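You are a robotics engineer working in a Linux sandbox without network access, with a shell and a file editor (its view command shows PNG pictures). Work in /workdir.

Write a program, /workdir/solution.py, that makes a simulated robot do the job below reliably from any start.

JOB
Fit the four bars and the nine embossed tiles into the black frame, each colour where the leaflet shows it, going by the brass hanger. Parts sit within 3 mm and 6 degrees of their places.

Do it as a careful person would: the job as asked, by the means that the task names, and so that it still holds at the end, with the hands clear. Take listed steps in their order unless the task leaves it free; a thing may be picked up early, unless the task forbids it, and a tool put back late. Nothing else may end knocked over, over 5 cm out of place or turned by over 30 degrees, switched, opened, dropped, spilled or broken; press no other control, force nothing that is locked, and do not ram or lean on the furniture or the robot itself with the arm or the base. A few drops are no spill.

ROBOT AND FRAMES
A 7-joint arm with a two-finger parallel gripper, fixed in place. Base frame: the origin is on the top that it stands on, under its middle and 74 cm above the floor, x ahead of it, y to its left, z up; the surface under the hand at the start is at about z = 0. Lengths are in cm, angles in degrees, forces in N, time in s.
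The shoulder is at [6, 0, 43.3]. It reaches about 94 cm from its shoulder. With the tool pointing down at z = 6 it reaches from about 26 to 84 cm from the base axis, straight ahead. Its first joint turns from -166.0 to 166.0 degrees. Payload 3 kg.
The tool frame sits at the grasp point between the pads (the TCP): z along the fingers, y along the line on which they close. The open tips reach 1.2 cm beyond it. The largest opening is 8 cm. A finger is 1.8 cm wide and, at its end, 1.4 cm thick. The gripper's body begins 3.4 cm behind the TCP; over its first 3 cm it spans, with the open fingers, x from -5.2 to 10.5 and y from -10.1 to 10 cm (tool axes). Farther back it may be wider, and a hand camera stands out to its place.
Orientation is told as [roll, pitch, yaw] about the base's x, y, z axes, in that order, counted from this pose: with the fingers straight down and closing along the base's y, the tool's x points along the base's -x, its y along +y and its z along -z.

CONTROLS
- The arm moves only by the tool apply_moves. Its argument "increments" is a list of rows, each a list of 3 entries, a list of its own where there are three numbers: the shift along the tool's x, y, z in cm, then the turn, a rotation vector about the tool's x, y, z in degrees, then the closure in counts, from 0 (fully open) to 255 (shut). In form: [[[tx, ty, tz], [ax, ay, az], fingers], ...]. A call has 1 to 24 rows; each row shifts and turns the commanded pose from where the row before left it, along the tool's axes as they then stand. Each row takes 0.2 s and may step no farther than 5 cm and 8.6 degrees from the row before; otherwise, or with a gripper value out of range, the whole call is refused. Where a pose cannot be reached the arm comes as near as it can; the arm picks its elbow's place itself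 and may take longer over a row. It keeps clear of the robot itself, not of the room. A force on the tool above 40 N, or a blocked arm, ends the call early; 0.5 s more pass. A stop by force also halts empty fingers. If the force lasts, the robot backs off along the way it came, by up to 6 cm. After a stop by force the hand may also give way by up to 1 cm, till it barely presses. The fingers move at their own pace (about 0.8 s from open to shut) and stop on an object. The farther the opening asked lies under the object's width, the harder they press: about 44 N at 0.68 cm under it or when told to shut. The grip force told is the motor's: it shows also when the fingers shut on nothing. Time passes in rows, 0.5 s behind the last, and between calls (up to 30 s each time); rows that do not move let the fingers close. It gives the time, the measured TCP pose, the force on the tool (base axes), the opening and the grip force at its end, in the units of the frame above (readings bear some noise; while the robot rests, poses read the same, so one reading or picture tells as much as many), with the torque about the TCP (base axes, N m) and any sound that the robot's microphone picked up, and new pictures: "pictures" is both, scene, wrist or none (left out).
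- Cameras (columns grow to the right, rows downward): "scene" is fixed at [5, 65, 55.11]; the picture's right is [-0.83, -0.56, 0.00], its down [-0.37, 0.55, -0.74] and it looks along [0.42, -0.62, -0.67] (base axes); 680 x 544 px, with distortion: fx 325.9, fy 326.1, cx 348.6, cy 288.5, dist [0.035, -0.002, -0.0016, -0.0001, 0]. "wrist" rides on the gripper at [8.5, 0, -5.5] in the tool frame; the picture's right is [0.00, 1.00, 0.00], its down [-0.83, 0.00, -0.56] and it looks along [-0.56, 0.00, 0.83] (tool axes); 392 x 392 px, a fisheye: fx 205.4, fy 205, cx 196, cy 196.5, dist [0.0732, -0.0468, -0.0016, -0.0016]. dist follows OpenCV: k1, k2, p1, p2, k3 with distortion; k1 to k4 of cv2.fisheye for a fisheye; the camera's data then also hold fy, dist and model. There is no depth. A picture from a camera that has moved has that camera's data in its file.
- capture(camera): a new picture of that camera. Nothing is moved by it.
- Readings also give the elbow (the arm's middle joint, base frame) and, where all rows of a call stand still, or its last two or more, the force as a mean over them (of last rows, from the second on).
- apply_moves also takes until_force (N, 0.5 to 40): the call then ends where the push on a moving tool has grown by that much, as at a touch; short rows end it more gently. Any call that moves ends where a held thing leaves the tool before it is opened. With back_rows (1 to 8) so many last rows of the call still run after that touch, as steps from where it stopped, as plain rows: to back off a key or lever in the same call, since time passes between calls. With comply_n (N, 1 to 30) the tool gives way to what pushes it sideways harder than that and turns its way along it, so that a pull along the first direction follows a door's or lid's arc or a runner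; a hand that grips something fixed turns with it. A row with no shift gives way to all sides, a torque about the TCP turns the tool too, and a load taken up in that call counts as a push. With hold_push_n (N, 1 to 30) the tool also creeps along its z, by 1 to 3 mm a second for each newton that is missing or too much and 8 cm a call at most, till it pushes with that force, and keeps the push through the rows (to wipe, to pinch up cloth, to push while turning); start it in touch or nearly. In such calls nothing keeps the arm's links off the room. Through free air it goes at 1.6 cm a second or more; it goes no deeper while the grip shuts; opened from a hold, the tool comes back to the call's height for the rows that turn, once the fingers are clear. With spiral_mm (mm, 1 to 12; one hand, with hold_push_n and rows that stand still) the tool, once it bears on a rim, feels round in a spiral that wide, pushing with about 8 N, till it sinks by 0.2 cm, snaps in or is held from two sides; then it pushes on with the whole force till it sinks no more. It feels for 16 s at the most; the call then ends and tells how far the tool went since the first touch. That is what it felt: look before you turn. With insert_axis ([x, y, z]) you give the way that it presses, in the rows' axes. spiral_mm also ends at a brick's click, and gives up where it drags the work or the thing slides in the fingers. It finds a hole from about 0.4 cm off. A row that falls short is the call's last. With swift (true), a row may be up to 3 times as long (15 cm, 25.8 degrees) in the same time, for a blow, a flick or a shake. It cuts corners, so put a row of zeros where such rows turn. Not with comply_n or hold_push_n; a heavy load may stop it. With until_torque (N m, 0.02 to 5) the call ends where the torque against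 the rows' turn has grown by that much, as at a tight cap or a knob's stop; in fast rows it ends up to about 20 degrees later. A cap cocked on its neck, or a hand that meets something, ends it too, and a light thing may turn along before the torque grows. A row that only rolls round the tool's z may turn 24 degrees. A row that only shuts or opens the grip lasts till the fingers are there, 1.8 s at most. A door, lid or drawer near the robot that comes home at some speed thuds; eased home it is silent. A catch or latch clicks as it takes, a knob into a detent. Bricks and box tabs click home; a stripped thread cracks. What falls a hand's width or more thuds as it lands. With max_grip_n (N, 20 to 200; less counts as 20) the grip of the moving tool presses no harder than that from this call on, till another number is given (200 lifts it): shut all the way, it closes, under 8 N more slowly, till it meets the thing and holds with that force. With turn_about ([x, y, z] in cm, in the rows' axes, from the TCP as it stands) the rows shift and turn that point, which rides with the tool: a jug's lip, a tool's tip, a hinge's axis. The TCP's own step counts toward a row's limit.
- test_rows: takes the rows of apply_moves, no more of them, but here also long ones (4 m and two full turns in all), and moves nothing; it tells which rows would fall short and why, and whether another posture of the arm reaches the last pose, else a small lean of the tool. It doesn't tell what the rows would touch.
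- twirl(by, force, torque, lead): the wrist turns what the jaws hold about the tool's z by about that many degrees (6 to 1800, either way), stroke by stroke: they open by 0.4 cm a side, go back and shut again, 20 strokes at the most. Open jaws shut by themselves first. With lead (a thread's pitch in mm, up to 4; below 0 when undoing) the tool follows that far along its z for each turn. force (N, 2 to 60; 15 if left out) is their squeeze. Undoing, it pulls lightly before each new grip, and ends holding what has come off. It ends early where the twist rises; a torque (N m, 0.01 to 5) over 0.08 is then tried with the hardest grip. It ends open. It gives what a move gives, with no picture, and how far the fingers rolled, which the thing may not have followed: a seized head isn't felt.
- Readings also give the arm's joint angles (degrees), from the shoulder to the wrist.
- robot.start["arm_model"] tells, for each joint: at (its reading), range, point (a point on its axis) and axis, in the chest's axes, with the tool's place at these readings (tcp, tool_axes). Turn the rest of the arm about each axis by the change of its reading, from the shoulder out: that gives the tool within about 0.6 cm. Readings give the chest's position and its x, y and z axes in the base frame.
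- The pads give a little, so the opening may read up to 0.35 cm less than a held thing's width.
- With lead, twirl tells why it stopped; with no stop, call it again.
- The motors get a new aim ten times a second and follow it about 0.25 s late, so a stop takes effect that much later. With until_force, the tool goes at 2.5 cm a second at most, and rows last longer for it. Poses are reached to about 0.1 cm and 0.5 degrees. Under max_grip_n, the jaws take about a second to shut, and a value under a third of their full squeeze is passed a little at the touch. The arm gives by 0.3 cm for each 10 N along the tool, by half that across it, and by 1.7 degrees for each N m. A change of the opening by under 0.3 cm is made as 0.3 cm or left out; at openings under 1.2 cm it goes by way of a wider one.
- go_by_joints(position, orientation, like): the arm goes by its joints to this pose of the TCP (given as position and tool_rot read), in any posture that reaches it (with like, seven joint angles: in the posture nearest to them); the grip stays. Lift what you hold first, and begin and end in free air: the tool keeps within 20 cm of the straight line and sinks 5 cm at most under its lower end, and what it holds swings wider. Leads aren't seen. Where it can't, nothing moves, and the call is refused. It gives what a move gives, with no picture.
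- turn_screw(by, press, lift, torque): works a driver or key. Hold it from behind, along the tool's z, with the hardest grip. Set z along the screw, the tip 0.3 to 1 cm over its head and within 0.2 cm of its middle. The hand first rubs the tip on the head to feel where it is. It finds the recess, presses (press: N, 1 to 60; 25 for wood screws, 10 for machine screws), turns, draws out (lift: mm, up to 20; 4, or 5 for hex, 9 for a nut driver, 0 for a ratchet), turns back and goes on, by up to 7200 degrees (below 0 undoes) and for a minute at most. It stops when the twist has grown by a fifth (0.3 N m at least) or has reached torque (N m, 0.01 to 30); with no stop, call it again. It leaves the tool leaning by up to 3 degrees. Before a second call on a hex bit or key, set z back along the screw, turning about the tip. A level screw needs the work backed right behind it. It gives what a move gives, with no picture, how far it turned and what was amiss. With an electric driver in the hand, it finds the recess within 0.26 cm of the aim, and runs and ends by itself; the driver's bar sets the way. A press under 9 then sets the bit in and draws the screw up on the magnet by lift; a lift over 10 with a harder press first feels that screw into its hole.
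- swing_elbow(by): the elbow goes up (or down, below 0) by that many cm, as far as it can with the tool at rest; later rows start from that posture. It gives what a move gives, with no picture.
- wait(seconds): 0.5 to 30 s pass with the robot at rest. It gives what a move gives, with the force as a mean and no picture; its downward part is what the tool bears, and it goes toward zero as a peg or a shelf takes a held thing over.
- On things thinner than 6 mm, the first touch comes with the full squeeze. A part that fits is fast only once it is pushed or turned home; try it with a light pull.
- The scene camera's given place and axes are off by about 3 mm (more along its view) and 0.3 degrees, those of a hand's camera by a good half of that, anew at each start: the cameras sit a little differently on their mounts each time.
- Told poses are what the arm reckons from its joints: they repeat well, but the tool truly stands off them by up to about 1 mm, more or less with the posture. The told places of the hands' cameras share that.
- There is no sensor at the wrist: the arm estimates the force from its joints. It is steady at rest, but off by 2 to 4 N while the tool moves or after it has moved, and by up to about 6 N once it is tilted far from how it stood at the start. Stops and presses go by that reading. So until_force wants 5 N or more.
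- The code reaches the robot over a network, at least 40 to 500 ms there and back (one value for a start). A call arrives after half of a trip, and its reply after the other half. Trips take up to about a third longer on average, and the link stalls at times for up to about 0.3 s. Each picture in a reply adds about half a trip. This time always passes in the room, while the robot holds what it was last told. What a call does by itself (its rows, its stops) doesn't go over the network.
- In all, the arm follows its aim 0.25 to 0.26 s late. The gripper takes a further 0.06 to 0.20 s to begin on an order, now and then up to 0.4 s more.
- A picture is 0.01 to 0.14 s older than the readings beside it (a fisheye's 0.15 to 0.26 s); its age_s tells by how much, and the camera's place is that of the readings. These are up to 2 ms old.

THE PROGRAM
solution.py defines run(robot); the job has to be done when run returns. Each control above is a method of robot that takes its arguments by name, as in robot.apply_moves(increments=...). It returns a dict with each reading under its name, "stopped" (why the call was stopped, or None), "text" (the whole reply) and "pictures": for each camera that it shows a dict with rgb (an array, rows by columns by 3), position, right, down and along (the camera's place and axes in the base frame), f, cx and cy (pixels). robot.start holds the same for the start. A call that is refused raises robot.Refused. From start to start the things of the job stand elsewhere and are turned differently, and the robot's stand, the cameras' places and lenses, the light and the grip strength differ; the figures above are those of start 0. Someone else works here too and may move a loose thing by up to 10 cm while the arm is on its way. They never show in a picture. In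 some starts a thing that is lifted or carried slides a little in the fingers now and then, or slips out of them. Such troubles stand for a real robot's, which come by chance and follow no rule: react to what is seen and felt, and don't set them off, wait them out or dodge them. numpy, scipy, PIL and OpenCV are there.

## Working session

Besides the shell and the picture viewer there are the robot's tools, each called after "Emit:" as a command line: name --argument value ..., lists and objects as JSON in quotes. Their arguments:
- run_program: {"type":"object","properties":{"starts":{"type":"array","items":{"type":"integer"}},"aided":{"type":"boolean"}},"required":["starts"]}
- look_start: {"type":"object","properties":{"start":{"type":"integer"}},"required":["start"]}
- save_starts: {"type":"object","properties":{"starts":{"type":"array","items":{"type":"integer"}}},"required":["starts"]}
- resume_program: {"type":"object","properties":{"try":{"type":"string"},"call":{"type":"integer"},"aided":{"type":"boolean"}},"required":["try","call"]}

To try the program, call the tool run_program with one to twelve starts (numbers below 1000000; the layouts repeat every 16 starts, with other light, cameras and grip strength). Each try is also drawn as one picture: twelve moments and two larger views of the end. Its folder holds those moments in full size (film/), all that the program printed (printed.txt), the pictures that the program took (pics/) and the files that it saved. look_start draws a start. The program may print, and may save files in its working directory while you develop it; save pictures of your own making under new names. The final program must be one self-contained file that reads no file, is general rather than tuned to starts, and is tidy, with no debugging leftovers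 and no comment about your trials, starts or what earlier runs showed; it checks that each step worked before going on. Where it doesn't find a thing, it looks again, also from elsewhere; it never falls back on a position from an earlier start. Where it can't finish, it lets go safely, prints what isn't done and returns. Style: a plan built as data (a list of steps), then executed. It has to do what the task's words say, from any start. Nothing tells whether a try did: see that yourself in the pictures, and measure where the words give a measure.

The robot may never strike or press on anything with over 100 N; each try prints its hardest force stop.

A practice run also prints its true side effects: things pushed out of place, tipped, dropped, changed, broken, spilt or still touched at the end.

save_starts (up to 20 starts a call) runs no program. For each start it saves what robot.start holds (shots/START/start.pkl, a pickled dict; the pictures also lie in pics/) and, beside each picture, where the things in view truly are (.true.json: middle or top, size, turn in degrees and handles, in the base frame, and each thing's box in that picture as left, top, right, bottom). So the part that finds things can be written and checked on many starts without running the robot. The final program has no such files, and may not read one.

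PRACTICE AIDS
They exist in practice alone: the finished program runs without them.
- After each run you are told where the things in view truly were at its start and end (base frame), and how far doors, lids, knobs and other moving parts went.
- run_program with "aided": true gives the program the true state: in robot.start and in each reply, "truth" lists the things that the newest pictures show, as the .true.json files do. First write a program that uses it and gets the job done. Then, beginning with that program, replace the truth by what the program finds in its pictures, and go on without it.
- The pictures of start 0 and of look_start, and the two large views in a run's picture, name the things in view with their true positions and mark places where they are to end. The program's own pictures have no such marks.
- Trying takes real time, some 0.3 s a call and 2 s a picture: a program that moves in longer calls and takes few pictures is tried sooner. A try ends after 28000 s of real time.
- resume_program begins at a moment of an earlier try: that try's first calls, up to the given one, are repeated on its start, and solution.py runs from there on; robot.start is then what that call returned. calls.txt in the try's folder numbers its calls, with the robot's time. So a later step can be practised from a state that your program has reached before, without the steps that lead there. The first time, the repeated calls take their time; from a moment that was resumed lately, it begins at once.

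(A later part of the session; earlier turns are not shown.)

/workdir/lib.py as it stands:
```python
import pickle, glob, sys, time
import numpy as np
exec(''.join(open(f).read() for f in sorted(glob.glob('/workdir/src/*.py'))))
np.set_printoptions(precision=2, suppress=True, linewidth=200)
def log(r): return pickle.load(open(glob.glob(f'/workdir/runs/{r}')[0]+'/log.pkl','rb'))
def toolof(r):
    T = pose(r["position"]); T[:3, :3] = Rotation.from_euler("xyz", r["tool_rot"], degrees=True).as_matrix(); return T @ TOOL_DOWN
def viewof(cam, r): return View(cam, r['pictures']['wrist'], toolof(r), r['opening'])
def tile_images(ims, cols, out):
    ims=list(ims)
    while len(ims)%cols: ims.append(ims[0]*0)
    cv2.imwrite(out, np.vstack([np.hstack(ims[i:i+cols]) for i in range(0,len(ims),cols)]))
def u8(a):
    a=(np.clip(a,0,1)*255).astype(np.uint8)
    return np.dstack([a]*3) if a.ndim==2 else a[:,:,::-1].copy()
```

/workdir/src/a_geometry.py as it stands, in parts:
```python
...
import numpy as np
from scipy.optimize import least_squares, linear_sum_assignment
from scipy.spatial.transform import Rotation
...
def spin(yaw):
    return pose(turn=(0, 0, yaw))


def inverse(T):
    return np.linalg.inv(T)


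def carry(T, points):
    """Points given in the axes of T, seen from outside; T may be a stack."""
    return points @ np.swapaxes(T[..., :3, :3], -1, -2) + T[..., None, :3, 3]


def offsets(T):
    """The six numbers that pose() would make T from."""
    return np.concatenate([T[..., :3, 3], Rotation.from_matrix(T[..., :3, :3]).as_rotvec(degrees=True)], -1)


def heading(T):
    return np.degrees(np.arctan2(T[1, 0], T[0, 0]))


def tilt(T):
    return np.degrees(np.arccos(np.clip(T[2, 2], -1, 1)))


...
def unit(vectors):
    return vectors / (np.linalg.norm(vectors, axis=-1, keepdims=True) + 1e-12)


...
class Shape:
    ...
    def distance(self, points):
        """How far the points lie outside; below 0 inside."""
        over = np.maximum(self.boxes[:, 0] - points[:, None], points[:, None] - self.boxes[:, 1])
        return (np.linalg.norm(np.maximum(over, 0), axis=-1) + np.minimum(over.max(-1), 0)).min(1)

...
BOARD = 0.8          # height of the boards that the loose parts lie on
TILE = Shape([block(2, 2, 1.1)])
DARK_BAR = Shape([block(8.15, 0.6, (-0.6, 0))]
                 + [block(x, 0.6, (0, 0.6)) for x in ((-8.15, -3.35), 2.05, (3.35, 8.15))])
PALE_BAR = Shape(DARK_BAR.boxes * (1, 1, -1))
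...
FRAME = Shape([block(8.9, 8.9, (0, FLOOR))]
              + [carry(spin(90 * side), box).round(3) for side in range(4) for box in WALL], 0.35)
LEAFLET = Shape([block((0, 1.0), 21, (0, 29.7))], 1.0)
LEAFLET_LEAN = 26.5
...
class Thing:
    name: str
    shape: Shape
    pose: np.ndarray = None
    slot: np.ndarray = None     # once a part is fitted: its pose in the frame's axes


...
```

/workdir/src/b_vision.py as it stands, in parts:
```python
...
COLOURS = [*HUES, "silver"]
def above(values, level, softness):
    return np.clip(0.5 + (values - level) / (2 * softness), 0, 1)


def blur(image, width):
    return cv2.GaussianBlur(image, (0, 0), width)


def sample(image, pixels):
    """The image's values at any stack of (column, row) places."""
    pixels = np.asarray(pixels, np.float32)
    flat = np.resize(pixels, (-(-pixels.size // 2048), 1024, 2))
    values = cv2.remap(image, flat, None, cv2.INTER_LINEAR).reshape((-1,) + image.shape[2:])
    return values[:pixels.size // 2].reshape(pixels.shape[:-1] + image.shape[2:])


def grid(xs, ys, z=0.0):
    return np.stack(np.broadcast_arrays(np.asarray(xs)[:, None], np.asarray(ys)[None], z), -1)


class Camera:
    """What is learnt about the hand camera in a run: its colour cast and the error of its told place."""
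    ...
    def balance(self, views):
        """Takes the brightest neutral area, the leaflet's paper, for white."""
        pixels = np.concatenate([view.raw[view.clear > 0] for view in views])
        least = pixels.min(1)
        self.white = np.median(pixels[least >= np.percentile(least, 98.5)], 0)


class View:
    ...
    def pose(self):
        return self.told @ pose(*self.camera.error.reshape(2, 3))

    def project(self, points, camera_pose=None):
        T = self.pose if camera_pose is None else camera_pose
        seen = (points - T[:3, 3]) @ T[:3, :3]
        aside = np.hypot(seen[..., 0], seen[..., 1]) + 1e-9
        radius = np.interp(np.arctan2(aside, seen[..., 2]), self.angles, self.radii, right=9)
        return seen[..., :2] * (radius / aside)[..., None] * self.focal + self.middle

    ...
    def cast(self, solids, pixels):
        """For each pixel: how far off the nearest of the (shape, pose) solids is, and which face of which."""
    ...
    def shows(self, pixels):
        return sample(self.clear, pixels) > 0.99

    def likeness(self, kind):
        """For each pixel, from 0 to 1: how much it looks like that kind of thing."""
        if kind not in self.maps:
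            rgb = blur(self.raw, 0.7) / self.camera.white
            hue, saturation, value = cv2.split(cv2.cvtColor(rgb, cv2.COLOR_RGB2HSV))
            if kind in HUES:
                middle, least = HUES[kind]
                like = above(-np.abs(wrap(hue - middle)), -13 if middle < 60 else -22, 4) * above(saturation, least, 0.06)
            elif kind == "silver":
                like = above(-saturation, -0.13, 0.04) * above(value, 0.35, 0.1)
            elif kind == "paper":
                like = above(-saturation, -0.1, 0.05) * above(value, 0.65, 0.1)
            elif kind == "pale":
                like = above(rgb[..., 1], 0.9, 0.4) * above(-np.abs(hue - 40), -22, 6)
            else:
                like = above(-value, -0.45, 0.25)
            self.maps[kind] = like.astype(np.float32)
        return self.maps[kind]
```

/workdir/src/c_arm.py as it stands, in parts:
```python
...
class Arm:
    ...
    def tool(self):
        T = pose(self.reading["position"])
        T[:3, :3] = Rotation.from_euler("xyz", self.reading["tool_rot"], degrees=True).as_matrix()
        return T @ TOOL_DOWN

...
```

View /workdir/v/a.png

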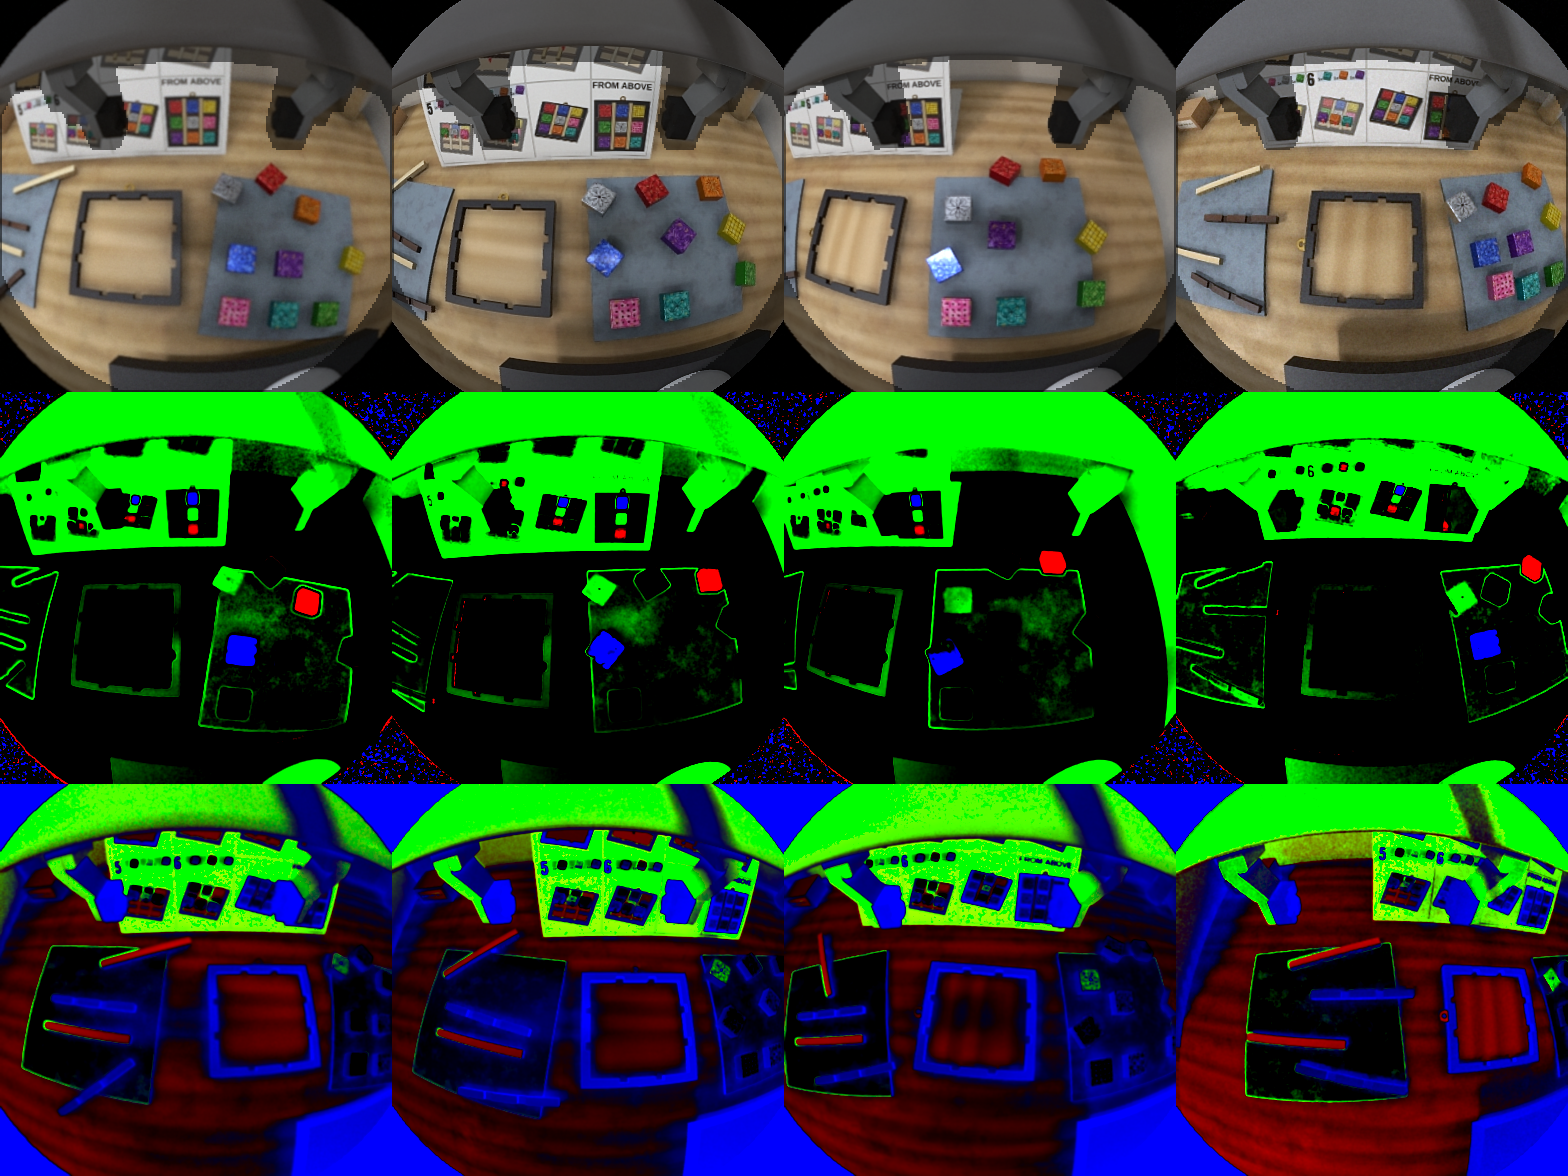

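```bash
cd /workdir; export OMP_NUM_THREADS=1; python3 - <<'E'
s=open('src/b_vision.py').read()
a=s.index('            elif kind == "silver":'); b=s.index('            self.maps[kind] = like')
s=s[:a]+'''            elif kind == "silver":
                grain = blur(np.abs(np.log((value + 0.05) / (blur(value, 2) + 0.05))), 2.5)
                like = above(-saturation, -0.14, 0.04) * above(value, 0.33, 0.08) * (0.4 + 0.6 * above(grain, 0.025, 0.012))
            elif kind == "paper":
                like = above(-saturation, -0.1, 0.05) * above(value, 0.6, 0.1)
            elif kind == "pale":
                like = above(np.log(rgb[..., 0] + rgb[..., 1] + 0.1), 0.4, 0.5)
            else:
                like = above(-np.log(value + 0.05), 0.7, 0.6)
'''+s[b:]
s+='''

# ---------------------------------------------------------------- finding things

def sweep(thing, views, searched):
    """Rough poses of a thing that lies flat, best first, from a top view of the searched ground."""
    cell, shape = 0.25, thing.shape
    origin, level, period, step = {FRAME: (0, 1.5, 90, 3), TILE: (BOARD + 1.1, 0, 90, 15),
                                   DARK_BAR: (BOARD + 0.6, -0.1, 180, 3), PALE_BAR: (BOARD + 0.6, 0.1, 180, 3)}[shape]
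    ground = grid(np.arange(5, 66, cell), np.arange(-42, 88, cell), origin + level)
    total = weights = 1e-9
    for view in views:
        pixels = view.project(ground)
        weight = view.shows(pixels) * (20 / np.linalg.norm(ground - view.pose[:3, 3], axis=-1)) ** 8
        total, weights = total + weight * sample(view.likeness(thing.kind), pixels), weights + weight
    top_view = (total / weights).astype(np.float32)
    span = np.arange(-13, 13.1, cell)
    scores = []
    for yaw in range(0, period, step):
        points = carry(spin(-yaw), grid(span, span, level).reshape(-1, 3))
        gap = shape.distance(points)
        beside = (gap > 0.5) & (gap < 1.4)
        inside, left, right = [cv2.filter2D(top_view, -1, (mask / mask.sum()).reshape(len(span), -1))
                               for mask in (gap < 0, beside & (points[:, 1] > 0), beside & (points[:, 1] < 0))]
        scores.append(inside - np.maximum(left, right))
    best, yaws = np.max(scores, 0), np.argmax(scores, 0) * step
    best[(cv2.erode(weights, np.ones((9, 9))) < 1e-4) | ~searched(ground)] = 0
    peaks = np.argwhere((best > 0.08) & (best == cv2.dilate(best, np.ones((11, 11)))))
    return [pose((*ground[i, j, :2], origin), (0, 0, yaws[i, j])) for i, j in sorted(peaks, key=lambda p: -best[*p])]


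def outline_match(thing, poses, views, width):
    """For a stack of poses: the contrast across the thing's outline, and the share of the outline in sight."""
    shape = thing.shape
    pick = slice(None, None, -(-len(shape.points) // 160))
    points, normals = shape.points[pick], [normal[pick] for normal in shape.normals]
    inner, outer = [carry(poses, points + side * width * sum(normals)) for side in (-1, 1)]
    total = seen = outline = 0
    for view in views:
        eye = carry(inverse(poses), view.pose[None, :3, 3])
        first, second = [((eye - points) * normal).sum(-1) > 0 for normal in normals]
        pixels = view.project(inner), view.project(outer)
        counted = (first != second) & view.shows(pixels[0]) & view.shows(pixels[1])
        likes, colours = [[sample(image, p) for p in pixels] for image in (view.likeness(thing.kind), view.raw)]
        step = np.minimum(np.linalg.norm(colours[0] - colours[1], axis=-1), 0.25)
        total += ((np.minimum(likes[0] - likes[1], 0.6) + 1.6 * step) * counted).sum(-1)
        seen, outline = seen + counted.sum(-1), outline + (first != second).sum(-1)
    return total / (seen + 0.1 * outline), seen / outline


def search(thing, views, guess, spread, widths=(0.55, 0.45, 0.35, 0.3, 0.25, 0.2, 0.15, 0.12), count=400):
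    """The pose near a guess whose outline suits the pictures best, by ever narrower random trials."""
    random = np.random.default_rng(0)
    spread = np.asarray(spread, float)
    middle, scatter = np.zeros(6), np.eye(6)
    for width in widths:
        trials = random.multivariate_normal(middle, scatter, count)
        poses = guess @ pose((trials * spread)[:, :3], (trials * spread)[:, 3:])
        merit = outline_match(thing, poses, views, width)[0] - 0.004 * (trials ** 2).sum(1)
        best = trials[np.argsort(-merit)[:30]]
        middle, scatter = best.mean(0), 1.3 * np.cov(best.T) + 0.002 * np.eye(6)
    return guess @ pose(*(middle * spread).reshape(2, 3))


def edge_marks(shape, T, view, solids, reach):
    """Edge samples that show free of other edges: their numbers, where the picture has them, and their normals."""
    points = carry(T, shape.points)
    pixels = view.project(points)
    ahead = unit(view.project(points + 0.01 * shape.tangents @ T[:3, :3].T) - pixels)
    across = ahead[:, ::-1] * (1, -1)
    numbers = np.flatnonzero(view.shows(pixels + 2 * across) & view.shows(pixels - 2 * across))
    if not len(numbers):
        return numbers, pixels[numbers], across[numbers], np.zeros(0)
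    probes = pixels[numbers, None] + across[numbers, None] * np.array([-3, -0.2, 0.2, 3])[:, None]
    depth, face = view.cast([(shape, T)] + solids, probes)
    in_front = np.abs(depth[:, 1:3].min(1) - np.linalg.norm(points[numbers] - view.pose[:3, 3], axis=1)) < 0.15
    numbers = numbers[in_front & (face[:, 0] == face[:, 1]) & (face[:, 1] != face[:, 2]) & (face[:, 2] == face[:, 3])]
    pixels, ahead, across = pixels[numbers], ahead[numbers], across[numbers]
    if not len(numbers):
        return numbers, pixels, across, np.zeros(0)
    steps = np.arange(-reach - 1.5, reach + 1.6, 0.5)
    lines = pixels[:, None] + steps[:, None] * across[:, None]
    profile = np.mean([sample(view.linear, lines + shift * ahead[:, None]) for shift in (-2, -1, 0, 1, 2)], 0)
    slope = np.linalg.norm(profile[:, 4:] - profile[:, :-4], axis=-1)
    steps, rows = steps[2:-2], np.arange(len(numbers))
    peaks = (slope[:, 1:-1] >= slope[:, :-2]) & (slope[:, 1:-1] > slope[:, 2:])
    at = 1 + (peaks * slope[:, 1:-1] * np.exp(-(steps[1:-1] / reach) ** 2)).argmax(1)
    before, peak, after = slope[rows, at - 1], slope[rows, at], slope[rows, at + 1]
    shift = steps[at] + 0.25 * np.clip((after - before) / np.maximum(2 * peak - before - after, 1e-6), -1, 1)
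    strength = peaks.any(1) * np.clip(peak / (np.linalg.norm(profile[rows, at + 2], axis=-1) + 0.05) / 0.4, 0, 1)
    return numbers, pixels + shift[:, None] * across, across, strength


def fit_edges(shape, start, views, prior, spread, solids=(), reaches=(4, 2.5, 2, 1.5), camera_spread=None):
    """Moves a pose, and if asked the camera's error too, till the shape's edges lie on those in the pictures.

    Gives the pose and the share of the edge samples that found an edge close by."""
    camera = views[0].camera
    values = offsets(inverse(prior) @ start)
    if camera_spread:
        values, spread = np.r_[values, camera.error], [*spread, *camera_spread]

    def misses(values):
        T = prior @ pose(values[:3], values[3:6])
        if camera_spread:
            camera.error = values[6:]
        return np.concatenate([((view.project(carry(T, shape.points[numbers])) - found) * across).sum(1)
                               for view, (numbers, found, across, _) in zip(views, marks)])

    for reach in reaches:
        T = prior @ pose(values[:3], values[3:6])
        marks = [edge_marks(shape, T, view, list(solids), reach) for view in views]
        strength = np.concatenate([mark[3] for mark in marks])
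        values = least_squares(lambda v: np.r_[strength * softened(misses(v), reach / 4), 0.7 * v / spread],
                               values, x_scale=spread, xtol=1e-3, ftol=1e-4).x
    support = np.sum((np.abs(misses(values)) < 0.8) & (strength > 0.25)) / (len(strength) + 5)
    return prior @ pose(values[:3], values[3:6]), support


def softened(misses, scale):
    """Misses whose squares grow only slowly beyond the scale, so that strays count little."""
    return np.sign(misses) * scale * np.sqrt(np.log1p((misses / scale) ** 2))
'''
open('src/b_vision.py','w').write(s)
s=open('src/a_geometry.py').read()
s=s.replace('''    name: str
    shape: Shape
''','''    kind: str
    shape: Shape
''')
open('src/a_geometry.py','w').write(s)
E
cat >> lib.py <<'E'
def draw(view, solids, scale=2, crop=None):
    im=cv2.resize(u8(view.raw),None,fx=scale,fy=scale,interpolation=cv2.INTER_CUBIC)
    for k,(sh,T) in enumerate(solids):
        n,f,a,st=edge_marks(sh,T,view,[s for j,s in enumerate(solids) if j!=k],1.5)
        for p in view.project(carry(T,sh.points[n])):
            x,y=((p+.5)*scale).astype(int)
            im[max(y-1,0):y+1,max(x-1,0):x+1]=(0,255,0)
    if crop is not None:
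        x0,y0,w,h=[int(c*scale) for c in crop]; im=im[y0:y0+h,x0:x0+w]
    return im[::-1,::-1]
def truths(L, calls):
    T=[]
    for i in calls:
        for t in L[i][2].get('truth',[]):
            if t not in T: T.append(t)
    return T
E
cat > t3.py <<'E'
from lib import *
for s in map(int,sys.argv[1:]):
    L=log(f'006_start{s}'); cam=Camera(); vs=[viewof(cam,L[i][2]) for i in (2,3,4,5)]; cam.balance(vs); TR=truths(L,(2,3,4,5))
    t0=time.time(); fr=Thing('dark',FRAME); c=sweep(fr,vs,lambda g:(g[...,0]>15)&(g[...,0]<50))
    fv=[viewof(cam,L[i][2]) for i in (6,7,8,9)]
    T,sup=fit_edges(FRAME,c[0],vs,c[0],[1,1,.02,.1,.1,5],reaches=(5,3,2))
    T,sup2=fit_edges(FRAME,T,fv,c[0],[1,1,.02,.1,.1,5],reaches=(7,5,3,2,1.5),camera_spread=[.2]*3+[.25]*3)
    print(s,'frame',len(c),offsets(c[0]),offsets(T),round(sup,2),round(sup2,2),cam.error,[(t['centre'],t['yaw']) for t in TR if t['name']=='tile frame'],round(time.time()-t0,1))
    lf=[t for t in TR if 'leaflet' in t['name']][0]
    def ok(g): return (g[...,0]>15)&(g[...,0]<lf['centre'][0]-10)|((g[...,0]>15)&(g[...,0]<50)&(abs(g[...,1]-lf['centre'][1])>35))
    for kind,shape in [('dark',DARK_BAR),('pale',PALE_BAR)]+[(c,TILE) for c in COLOURS]:
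        th=Thing(kind,shape); t0=time.time(); c=sweep(th,vs,lambda g: ok(g)&(np.abs(carry(inverse(T),g)[...,:2]).max(-1)>9.5)); out=[]
        for g in c[:2 if shape is TILE else 4]:
            sp=[.5,.5,.4,7,7,12] if shape is TILE else [1,.3,.3,2,3,2]
            P=search(th,vs,g,sp); P,sup=fit_edges(shape,P,vs,g,sp,reaches=(2.5,1.5)); m,sh=outline_match(th,P[None],vs,.25)
            tt=min([t for t in TR if t['name'].startswith(kind)],key=lambda t:np.linalg.norm(t['centre']-P[:3,3]))
            e=np.linalg.norm(tt['centre']-P[:3,3])
            out.append(f"e{e:.2f} m{m[0]:.2f} s{sup:.2f}"+(f" t{tilt(P):.0f}/{tt['tilt']}" if e<1 else ''))
        if kind in('dark','pale','silver') or len(c)!=1 or float(out[0].split()[0][1:])>.2: print('   ',kind,len(c),' | '.join(out),round(time.time()-t0,1))
E
python3 t3.py 0 1 2 3 > v/o1.txt & python3 t3.py 4 5 9 13 > v/o2.txt; wait; cat v/o1.txt v/o2.txt
```

```text
0 frame 41 [30.75 17.75  0.    0.    0.    3.  ] [30.75 17.75  0.    0.   -0.    3.  ] 0.67 0.22 [-0. -0.  0.  0. -0. -0.] [([31.1, 17.7, 0.9], -88.0)] 2.5
    dark 48 e0.29 m0.62 s0.94 t1/0 | e0.33 m0.47 s0.93 t1/0 | e3.80 m0.45 s0.57 | e29.98 m0.44 s0.53 3.7
    pale 54 e0.31 m0.71 s0.96 t0/0 | e0.34 m0.47 s0.94 t1/0 | e38.68 m0.14 s0.20 | e35.51 m0.15 s0.15 3.6
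    red 2 e0.27 m0.84 s0.93 t2/0 | e93.61 m0.02 s0.00 0.9
    orange 2 e0.43 m0.67 s0.88 t4/0 | e102.34 m0.02 s0.00 0.8
    yellow 2 e0.17 m0.74 s0.73 t17/17 | e109.50 m0.02 s0.00 0.9
    green 2 e0.17 m0.73 s0.93 t3/0 | e105.24 m0.02 s0.00 0.9
    teal 2 e0.29 m0.72 s0.69 t10/0 | e98.03 m0.02 s0.00 0.9
    blue 2 e0.16 m0.86 s0.80 t3/0 | e88.54 m0.02 s0.00 0.9
    purple 2 e0.23 m0.83 s0.85 t3/0 | e96.12 m0.02 s0.00 0.9
    pink 2 e0.27 m0.80 s0.81 t3/0 | e90.85 m0.02 s0.00 0.8
    silver 53 e0.28 m0.57 s0.76 t1/0 | e76.50 m0.13 s0.32 0.9
1 frame 34 [30. 23.  0.  0.  0.  0.] [29.97 23.42  0.   -0.09 -0.06  0.37] 0.9 0.94 [ 0.19 -0.27 -0.06 -0.18  0.09  0.06] [([30.5, 23.4, 0.9], -89.0)] 2.4
    dark 58 e0.23 m0.56 s0.89 t0/0 | e0.19 m0.58 s0.87 t1/0 | e35.99 m0.49 s0.53 | e33.38 m0.47 s0.55 3.7
    pale 50 e0.29 m0.64 s0.93 t1/0 | e0.32 m0.45 s0.87 t1/0 | e35.68 m0.20 s0.30 | e14.90 m0.18 s0.21 3.8
    red 1 e0.22 m0.79 s0.98 t3/0 0.6
    orange 1 e0.26 m0.59 s0.85 t1/0 0.5
    silver 56 e0.22 m0.41 s0.66 t3/0 | e79.45 m0.26 s0.27 0.9
2 frame 36 [32.5  30.25  0.    0.    0.    9.  ] [32.5  30.25  0.    0.    0.    9.  ] 0.46 0.13 [0. 0. 0. 0. 0. 0.] [([33.4, 30.8, 0.9], -82.0)] 2.4
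    dark 64 e0.39 m0.60 s0.90 t1/0 | e86.48 m0.33 s0.40 | e0.37 m0.53 s0.83 t4/5 | e21.33 m0.51 s0.56 3.7
    pale 60 e0.30 m0.62 s0.80 t1/0 | e0.24 m0.64 s0.97 t0/0 | e2.26 m0.52 s0.75 | e14.52 m0.28 s0.31 4.0
    red 1 e0.41 m0.83 s0.91 t3/0 0.6
    orange 1 e0.43 m0.80 s0.88 t16/18 0.6
    yellow 1 e0.47 m0.60 s0.81 t0/0 0.6
    green 1 e0.43 m0.72 s0.80 t1/0 0.5
    teal 1 e0.47 m0.71 s0.62 t4/0 0.6
    blue 1 e0.40 m0.82 s0.77 t2/0 0.5
    purple 1 e0.42 m0.80 s0.79 t2/0 0.5
    pink 1 e0.44 m0.81 s0.71 t4/0 0.5
    silver 56 e0.29 m0.47 s0.72 t2/0 | e9.51 m0.41 s0.43 0.8
3 frame 28 [28.5 26.   0.   0.   0.   0. ] [28.47 26.28  0.   -0.01 -0.02 -0.11] 0.97 0.98 [ 0.05 -0.12  0.14 -0.06  0.11  0.08] [([29.1, 26.2, 0.9], -90.0)] 2.4
    dark 64 e0.13 m0.39 s0.86 t0/0 | e0.05 m0.56 s0.94 t0/0 | e25.96 m0.46 s0.63 | e9.80 m0.27 s0.31 3.6
    pale 57 e0.08 m0.72 s0.97 t0/0 | e0.11 m0.43 s0.94 t1/0 | e21.60 m0.25 s0.30 | e40.85 m0.17 s0.21 3.5
    green 1 e0.24 m0.75 s0.92 t17/20 0.5
    silver 46 e0.16 m0.53 s0.73 t1/0 | e7.79 m0.15 s0.42 0.8
4 frame 43 [30.75 19.25  0.    0.    0.    9.  ] [30.75 19.25 -0.    0.   -0.    9.  ] 0.48 0.29 [-0.  0. -0. -0. -0. -0.] [([31.6, 19.4, 0.9], -80.0)] 2.6
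    dark 72 e0.28 m0.58 s0.72 t4/0 | e0.28 m0.51 s0.84 t1/0 | e21.31 m0.54 s0.51 | e31.61 m0.28 s0.40 3.7
    pale 56 e0.46 m0.71 s0.90 t1/0 | e0.37 m0.53 s0.87 t0/0 | e32.91 m0.50 s0.57 | e38.01 m0.44 s0.55 3.8
    red 1 e0.40 m0.75 s0.90 t3/0 0.6
    orange 1 e0.38 m0.76 s0.77 t12/12 0.5
    yellow 1 e0.44 m0.67 s0.71 t2/0 0.6
    green 1 e0.37 m0.67 s0.87 t3/0 0.6
    teal 1 e0.33 m0.69 s0.72 t3/0 0.6
    blue 1 e0.42 m0.78 s0.70 t2/0 0.5
    purple 1 e0.44 m0.77 s0.78 t3/0 0.5
    pink 1 e0.31 m0.70 s0.81 t3/0 0.6
    silver 45 e0.42 m0.41 s0.69 t15/18 | e81.57 m0.14 s0.30 0.9
5 frame 28 [27.75 35.5   0.    0.    0.   81.  ] [27.75 35.5  -0.   -0.   -0.   81.  ] 0.56 0.23 [ 0.  0. -0. -0.  0.  0.] [([28.6, 35.6, 0.9], -97.0)] 2.5
    dark 61 e84.07 m0.33 s0.44 | e0.30 m0.60 s0.92 t1/0 | e0.24 m0.40 s0.80 t1/0 | e4.99 m0.44 s0.48 3.6
    pale 55 e0.28 m0.57 s0.95 t2/0 | e0.21 m0.63 s0.90 t2/0 | e0.21 m0.63 s0.91 t2/0 | e23.64 m0.17 s0.18 3.7
    red 1 e0.36 m0.81 s0.91 t2/0 0.6
    orange 1 e0.28 m0.71 s0.74 t13/17 0.6
    yellow 1 e0.34 m0.55 s0.80 t3/0 0.6
    green 1 e0.21 m0.71 s0.76 t4/0 0.7
    teal 1 e0.25 m0.67 s0.72 t4/0 0.6
    blue 1 e0.34 m0.75 s0.79 t15/16 0.6
    purple 1 e0.28 m0.80 s0.77 t2/0 0.6
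    pink 1 e0.31 m0.80 s0.87 t3/0 0.6
    silver 52 e0.43 m0.42 s0.74 t3/0 | e14.38 m0.43 s0.48 1.0
9 frame 35 [29.75 34.    0.    0.    0.   84.  ] [29.75 34.    0.    0.    0.   84.  ] 0.66 0.42 [0. 0. 0. 0. 0. 0.] [([30.0, 34.6, 0.9], -5.0)] 2.5
    dark 50 e82.32 m0.34 s0.39 | e0.25 m0.62 s0.92 t1/0 | e0.35 m0.43 s0.82 t0/0 | e26.30 m0.41 s0.49 3.7
    pale 72 e0.28 m0.71 s0.94 t4/0 | e0.69 m0.58 s0.89 t0/0 | e48.44 m0.26 s0.31 | e8.71 m0.31 s0.45 3.9
    red 1 e0.28 m0.86 s0.88 t15/16 0.7
    orange 1 e0.25 m0.81 s0.85 t18/18 0.6
    yellow 1 e0.34 m0.63 s0.78 t3/0 0.6
    green 1 e0.25 m0.68 s0.88 t2/0 0.6
    teal 1 e0.22 m0.75 s0.81 t4/0 0.6
    blue 1 e0.25 m0.81 s0.82 t2/0 0.5
    purple 1 e0.24 m0.80 s0.87 t1/0 0.6
    pink 1 e0.25 m0.81 s0.81 t4/0 0.6
    silver 38 e0.35 m0.50 s0.73 t2/0 | e12.88 m0.38 s0.47 0.9
13 frame 36 [29.75 13.    0.    0.    0.   87.  ] [29.75 13.    0.    0.    0.   87.  ] 0.56 0.26 [0. 0. 0. 0. 0. 0.] [([29.7, 14.1, 0.9], -2.0)] 2.3
    dark 67 e0.29 m0.66 s0.88 t0/0 | e0.23 m0.46 s0.90 t1/0 | e38.03 m0.35 s0.46 | e12.07 m0.32 s0.32 3.6
    pale 58 e0.32 m0.75 s0.98 t0/0 | e0.35 m0.47 s0.96 t0/0 | e48.92 m0.22 s0.27 | e38.47 m0.44 s0.78 3.4
    red 2 e0.25 m0.84 s0.89 t1/0 | e98.07 m0.01 s0.00 0.9
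    orange 2 e0.29 m0.76 s0.88 t2/0 | e108.28 m0.01 s0.00 0.8
    yellow 2 e0.24 m0.63 s0.87 t1/0 | e111.99 m0.01 s0.00 0.8
    green 2 e0.31 m0.65 s0.83 t2/0 | e112.77 m0.01 s0.00 0.8
    teal 2 e0.23 m0.67 s0.76 t3/0 | e105.63 m0.01 s0.00 0.8
    blue 2 e0.46 m0.76 s0.70 t4/0 | e95.84 m0.01 s0.00 0.8
    purple 2 e0.26 m0.75 s0.92 t2/0 | e103.08 m0.01 s0.00 0.8
    pink 2 e0.29 m0.78 s0.74 t3/0 | e99.62 m0.01 s0.00 0.8
    silver 43 e0.33 m0.55 s0.74 t2/0 | e14.57 m0.41 s0.49 0.9
```

```bash
cd /workdir; export OMP_NUM_THREADS=1; python3 - <<'E'
s=open('src/b_vision.py').read()
a=s.index('    for reach in reaches:\n        T = prior'); 
s=s[:a]+'''    for reach in reaches:
        T = prior @ pose(values[:3], values[3:6])
        marks = [edge_marks(shape, T, view, list(solids), reach) for view in views]
        strength = np.concatenate([mark[3] for mark in marks])
        miss = misses(values)
        slopes = np.array([(misses(values + step) - miss) / 0.01 for step in 0.01 * np.diag(spread)])
        change = np.zeros(len(values))
        for leeway in np.geomspace(reach, reach / 5, 8):
            weighted = slopes * strength ** 2 / (1 + ((miss + change @ slopes) / leeway) ** 2)
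            change = -np.linalg.solve(weighted @ slopes.T + 0.5 * np.eye(len(values)),
                                      weighted @ miss + 0.5 * values / spread)
        values = values + change * spread
        miss = misses(values)
    return prior @ pose(values[:3], values[3:6]), np.sum((np.abs(miss) < 0.8) & (strength > 0.25)) / (len(miss) + 5)
'''
s=s.replace('total = weights = 1e-9','total, weights = 0, 1e-9')
s=s.replace('''    return [pose((*ground[i, j, :2], origin), (0, 0, yaws[i, j])) for i, j in sorted(peaks, key=lambda p: -best[*p])]''','''    return [(best[i, j], pose((*ground[i, j, :2], origin), (0, 0, yaws[i, j])))
            for i, j in sorted(peaks, key=lambda peak: -best[*peak])]''')
s=s.replace('"""Rough poses of a thing that lies flat, best first, from a top view of the searched ground."""','"""Contrasts and rough poses of a thing that lies flat, best first, from a top view of the searched ground."""')
open('src/b_vision.py','w').write(s)
s=open('src/a_geometry.py').read().replace('least_squares, ','')
open('src/a_geometry.py','w').write(s)
s=open('t3.py').read().replace('c[0]','c[0][1]').replace('for g in c[','for sc,g in c[').replace('f"e{e:.2f}','f"e{e:.2f} c{sc:.2f}').replace("or len(c)!=1 or float(out[0].split()[0][1:])>.2","or float(out[0].split()[0][1:])>.2").replace(',offsets(c[0][1]),',',').replace('>15)&(g[...,0]<50)','>16)&(g[...,0]<50)')
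open('t3.py','w').write(s)
E
python3 t3.py 0 1 2 3 > v/o1.txt & python3 t3.py 4 5 9 13 > v/o2.txt; wait; cat v/o1.txt v/o2.txt
```

```text
0 frame 38 [30.48 17.75  0.   -0.   -0.04  1.66] 0.97 0.98 [-0.04 -0.18  0.12  0.18  0.06  0.05] [([31.1, 17.7, 0.9], -88.0)] 2.5
    dark 57 e0.03 c0.37 m0.62 s0.94 t1/0 | e0.12 c0.31 m0.47 s0.91 t1/0 | e4.02 c0.27 m0.44 s0.49 | e29.17 c0.24 m0.47 s0.50 3.5
    pale 62 e0.08 c0.48 m0.71 s0.96 t1/0 | e0.29 c0.36 m0.47 s0.94 t0/0 | e35.97 c0.22 m0.15 s0.13 | e10.87 c0.17 m0.22 s0.20 3.4
    yellow 1 e0.24 c0.95 m0.75 s0.74 t17/17 0.5
    teal 1 e0.40 c0.99 m0.74 s0.64 t8/0 0.5
    silver 50 e0.17 c0.76 m0.57 s0.76 t1/0 | e76.15 c0.34 m0.14 s0.36 0.8
1 frame 29 [29.97 23.42  0.   -0.08 -0.06  0.38] 0.9 0.94 [ 0.19 -0.27 -0.06 -0.18  0.1   0.06] [([30.5, 23.4, 0.9], -89.0)] 2.2
    dark 64 e0.23 c0.38 m0.56 s0.89 t0/0 | e0.18 c0.35 m0.58 s0.87 t1/0 | e35.94 c0.22 m0.49 s0.52 | e33.38 c0.22 m0.47 s0.55 3.2
    pale 49 e0.27 c0.41 m0.64 s0.93 t1/0 | e0.24 c0.39 m0.45 s0.86 t1/0 | e35.70 c0.18 m0.20 s0.31 | e14.95 c0.16 m0.19 s0.21 3.4
    red 1 e0.22 c0.94 m0.79 s0.98 t2/0 0.6
    orange 1 e0.30 c0.92 m0.59 s0.79 t2/0 0.6
    silver 56 e0.23 c0.64 m0.41 s0.66 t3/0 | e79.45 c0.32 m0.26 s0.30 0.9
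2 frame 34 [32.89 30.75  0.    0.03 -0.04  7.55] 0.92 0.98 [ 0.24  0.08  0.3  -0.14  0.11  0.01] [([33.4, 30.8, 0.9], -82.0)] 2.5
    dark 69 e0.14 c0.34 m0.60 s0.90 t1/0 | e86.13 c0.34 m0.33 s0.41 | e0.13 c0.32 m0.53 s0.83 t4/5 | e86.50 c0.24 m0.27 s0.43 3.6
    pale 60 e0.27 c0.41 m0.60 s0.84 t0/0 | e0.11 c0.39 m0.64 s0.90 t0/0 | e0.64 c0.34 m0.56 s0.81 t0/0 | e13.58 c0.18 m0.28 s0.26 3.7
    yellow 1 e0.37 c0.57 m0.61 s0.82 t0/0 0.6
    teal 1 e0.22 c0.97 m0.71 s0.67 t3/0 0.6
    silver 56 e0.24 c0.72 m0.47 s0.74 t2/0 | e8.22 c0.34 m0.22 s0.22 0.9
3 frame 24 [28.47 26.28  0.   -0.01 -0.02 -0.11] 0.97 0.98 [ 0.05 -0.12  0.14 -0.06  0.11  0.08] [([29.1, 26.2, 0.9], -90.0)] 2.5
    dark 69 e0.13 c0.37 m0.39 s0.86 t0/0 | e0.05 c0.34 m0.56 s0.94 t0/0 | e26.39 c0.24 m0.44 s0.56 | e9.80 c0.23 m0.26 s0.29 3.6
    pale 55 e0.09 c0.47 m0.72 s0.97 t0/0 | e0.12 c0.36 m0.43 s0.94 t1/0 | e21.59 c0.19 m0.25 s0.29 | e40.84 c0.18 m0.17 s0.22 3.7
    green 1 e0.24 c0.98 m0.75 s0.92 t17/20 0.6
    silver 47 e0.18 c0.79 m0.53 s0.74 t1/0 | e51.78 c0.35 m0.20 s0.31 0.9
4 frame 40 [31.01 19.25  0.    0.02  0.01  9.72] 0.8 0.98 [-0.09  0.05  0.33 -0.2   0.   -0.02] [([31.6, 19.4, 0.9], -80.0)] 2.5
    dark 78 e0.25 c0.40 m0.59 s0.71 t1/0 | e0.14 c0.37 m0.51 s0.84 t1/0 | e22.03 c0.25 m0.56 s0.54 | e31.33 c0.25 m0.28 s0.39 3.5
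    pale 56 e0.71 c0.46 m0.70 s0.92 t0/0 | e0.57 c0.32 m0.53 s0.88 t0/0 | e32.99 c0.27 m0.49 s0.58 | e38.64 c0.26 m0.43 s0.54 3.4
    red 1 e0.28 c1.00 m0.75 s0.91 t2/0 0.6
    orange 1 e0.23 c0.96 m0.76 s0.82 t12/12 0.5
    yellow 1 e0.26 c0.94 m0.70 s0.66 t3/0 0.5
    purple 1 e0.26 c0.97 m0.77 s0.79 t3/0 0.5
    silver 43 e0.24 c0.54 m0.42 s0.74 t15/18 | e81.23 c0.35 m0.14 s0.30 0.8
5 frame 30 [27.91 35.79 -0.   -0.01  0.07 82.51] 0.96 0.97 [ 0.09  0.02 -0.16 -0.13  0.19  0.1 ] [([28.6, 35.6, 0.9], -97.0)] 2.1
    dark 66 e83.64 c0.36 m0.33 s0.36 | e0.09 c0.36 m0.60 s0.93 t1/0 | e0.11 c0.28 m0.40 s0.80 t0/0 | e82.54 c0.25 m0.26 s0.43 3.2
    pale 48 e0.17 c0.41 m0.57 s0.95 t2/0 | e0.14 c0.38 m0.63 s0.91 t1/0 | e0.14 c0.31 m0.63 s0.91 t1/0 | e3.92 c0.23 m0.47 s0.73 3.4
    orange 1 e0.22 c0.97 m0.71 s0.74 t13/17 0.6
    yellow 1 e0.28 c0.46 m0.56 s0.73 t1/0 0.6
    silver 55 e0.17 c0.66 m0.43 s0.72 t3/0 | e14.53 c0.38 m0.42 s0.46 0.9
9 frame 31 [29.87 34.   -0.    0.04 -0.05 84.69] 0.96 0.96 [-0.16  0.01 -0.17 -0.01  0.09  0.13] [([30.0, 34.6, 0.9], -5.0)] 2.5
    dark 52 e82.26 c0.40 m0.34 s0.40 | e0.07 c0.38 m0.63 s0.92 t1/0 | e0.07 c0.30 m0.43 s0.86 t0/0 | e80.82 c0.24 m0.26 s0.46 3.7
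    pale 71 e0.41 c0.46 m0.71 s0.94 t4/0 | e0.55 c0.41 m0.58 s0.87 t0/0 | e0.54 c0.38 m0.59 s0.87 t0/0 | e48.55 c0.25 m0.26 s0.26 3.6
    yellow 1 e0.26 c0.50 m0.68 s0.80 t2/0 0.6
    silver 37 e0.24 c0.84 m0.50 s0.78 t3/0 | e12.88 c0.48 m0.38 s0.49 0.9
13 frame 31 [29.74 13.42  0.    0.07  0.06 88.21] 0.92 0.97 [ 0.09 -0.09  0.02  0.06  0.16  0.21] [([29.7, 14.1, 0.9], -2.0)] 2.5
    dark 72 e0.06 c0.44 m0.66 s0.83 t1/0 | e0.11 c0.40 m0.45 s0.90 t1/0 | e38.12 c0.27 m0.35 s0.49 | e11.84 c0.24 m0.32 s0.32 3.6
    pale 59 e0.54 c0.46 m0.73 s0.94 t0/0 | e0.25 c0.37 m0.48 s0.94 t1/0 | e48.79 c0.27 m0.25 s0.29 | e38.90 c0.21 m0.43 s0.78 3.8
    teal 1 e0.22 c0.98 m0.69 s0.76 t5/0 0.5
    blue 1 e0.32 c0.96 m0.76 s0.72 t3/0 0.6
    silver 44 e0.09 c0.73 m0.56 s0.69 t6/0 | e14.51 c0.41 m0.39 s0.46 0.9
```

```bash
cd /workdir; export OMP_NUM_THREADS=1; cat > t4.py <<'E'
from lib import *
ims=[];hs=[]
for s in (0,1,2,3,4,5,9,13):
    L=log(f'006_start{s}'); cam=Camera(); vs=[viewof(cam,L[i][2]) for i in (2,3,4,5)]; cam.balance(vs); TR=truths(L,(2,3,4,5))
    vs.sort(key=lambda v:v.tool[1,3])
    def hsv(v,p):
        c=np.median(sample(v.raw,v.project(grid(np.arange(-1,1.1,.25),np.arange(-1,1.1,.25))+p)).reshape(-1,3),0)/cam.white
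        return cv2.cvtColor(c.astype(np.float32)[None,None],cv2.COLOR_RGB2HSV)[0,0]
    y=[t for t in TR if 'yellow' in t['name']][0]['centre']; f=[t for t in TR if t['name']=='tile frame'][0]
    t0=time.time()
    lf=Thing('paper',LEAFLET); g=pose((45,22,0))@pose(turn=(0,LEAFLET_LEAN,0))
    best=None
    cand=pose(grid(np.arange(36,60,1.),np.arange(0,45,1.5)).reshape(-1,3))
    cand=np.concatenate([cand@spin(a)@pose(turn=(0,LEAFLET_LEAN,0)) for a in range(-15,16,3)])
    m,sh=outline_match(lf,cand,vs,0.8); g=cand[np.argmax(m*sh)]
    P=search(lf,vs,g,[.7,1.5,.3,1,2,2]); P,sup=fit_edges(LEAFLET,P,vs,P,[.7,1.5,.3,1,3,2])
    tl=[t for t in TR if 'leaflet' in t['name']][0]
    print(s,cam.white*255,'yel',hsv(vs[0],np.array(y)+[0,0,1.1]),'floor',hsv(vs[1],np.array(f['centre'])),g[:2,3],offsets(P),round(sup,2),tl['centre'],tl['yaw'],round(time.time()-t0,1))
    v=viewof(cam,L[11][2])
    face=grid(np.arange(15,-1,-.08),np.arange(-6,-23,-.08))[...,[2,1,0]]
    ims.append(u8(sample(v.raw,v.project(carry(P,face)))/cam.white*.85))
    fv=[viewof(cam,L[i][2]) for i in (6,7,8,9)]
    c=sweep(Thing('dark',FRAME),vs,lambda g:(g[...,0]>16)&(g[...,0]<50))[0][1]
    T,_=fit_edges(FRAME,c,fv,c,[1,1,.02,.1,.1,5],reaches=(9,5,3,2,1.5),camera_spread=[.2]*3+[.25]*3)
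    T=T@spin(90*round((f['yaw']+90-heading(T))/90))
    hs.append(np.hstack([u8(sample(w.raw,w.project(carry(T,grid(np.arange(12,8.05,-.08),np.arange(2,-1.95,-.08),.5))))/cam.white*.85) for w in fv]+[np.zeros((50,13,3),np.uint8)]))
tile_images([np.vstack([a,b]) for a,b in zip(ims,hs)],4,'v/a.png')
E
python3 t4.py; python3 -c "
import cv2; a=cv2.imread('/workdir/v/a.png'); cv2.imwrite('/workdir/v/a.png',cv2.resize(a,None,fx=1.6,fy=1.6,interpolation=cv2.INTER_CUBIC))"
```

```text
0 [226. 208. 183.] yel [49.87  0.77  0.63] floor [35.1   0.34  0.8 ] [48.  19.5] [48.16 19.82  0.82 -0.79 29.3   2.3 ] 0.97 [57.6, 20.2, 13.3] -87.0 2.3
1 [223. 198. 175.] yel [49.75  0.88  0.48] floor [36.18  0.3   0.9 ] [47. 27.] [46.45 27.64  0.67 -0.44 29.81  0.68] 0.97 [55.9, 28.1, 13.3] -89.0 2.4
2 [231. 217. 200.] yel [60.87  0.48  1.09] floor [35.32  0.32  0.91] [47. 39.] [46.56 39.61  0.68  0.05 28.91  0.9 ] 0.91 [56.3, 40.1, 13.3] -89.0 2.4
3 [205. 191. 177.] yel [50.55  0.87  0.5 ] floor [36.32  0.31  0.89] [46. 21.] [45.54 21.43  0.73 -0.5  30.01  1.27] 0.98 [55.2, 21.8, 13.3] -89.0 2.3
4 [238. 210. 182.] yel [51.13  0.8   0.59] floor [37.46  0.35  0.85] [46.  19.5] [46.29 20.2   0.26  1.16 26.87 -3.06] 0.91 [55.9, 19.8, 13.3] -93.0 2.3
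5 [243. 222. 192.] yel [207.82   0.12   1.13] floor [35.03  0.33  0.93] [48. 42.] [48.15 42.16  0.33  0.25 30.15 -0.57] 0.9 [57.9, 42.3, 13.3] -91.0 2.4
9 [196. 178. 169.] yel [56.45  0.43  1.19] floor [35.64  0.33  0.97] [47.  37.5] [47.69 38.02  0.41  0.82 30.4  -2.92] 0.91 [57.4, 37.3, 13.3] -93.0 2.3
13 [201. 182. 154.] yel [50.36  0.8   0.61] floor [36.75  0.35  0.87] [49.  13.5] [48.57 12.92  0.68  0.02 30.14 -1.07] 0.97 [58.2, 13.0, 13.3] -91.0 2.4
```

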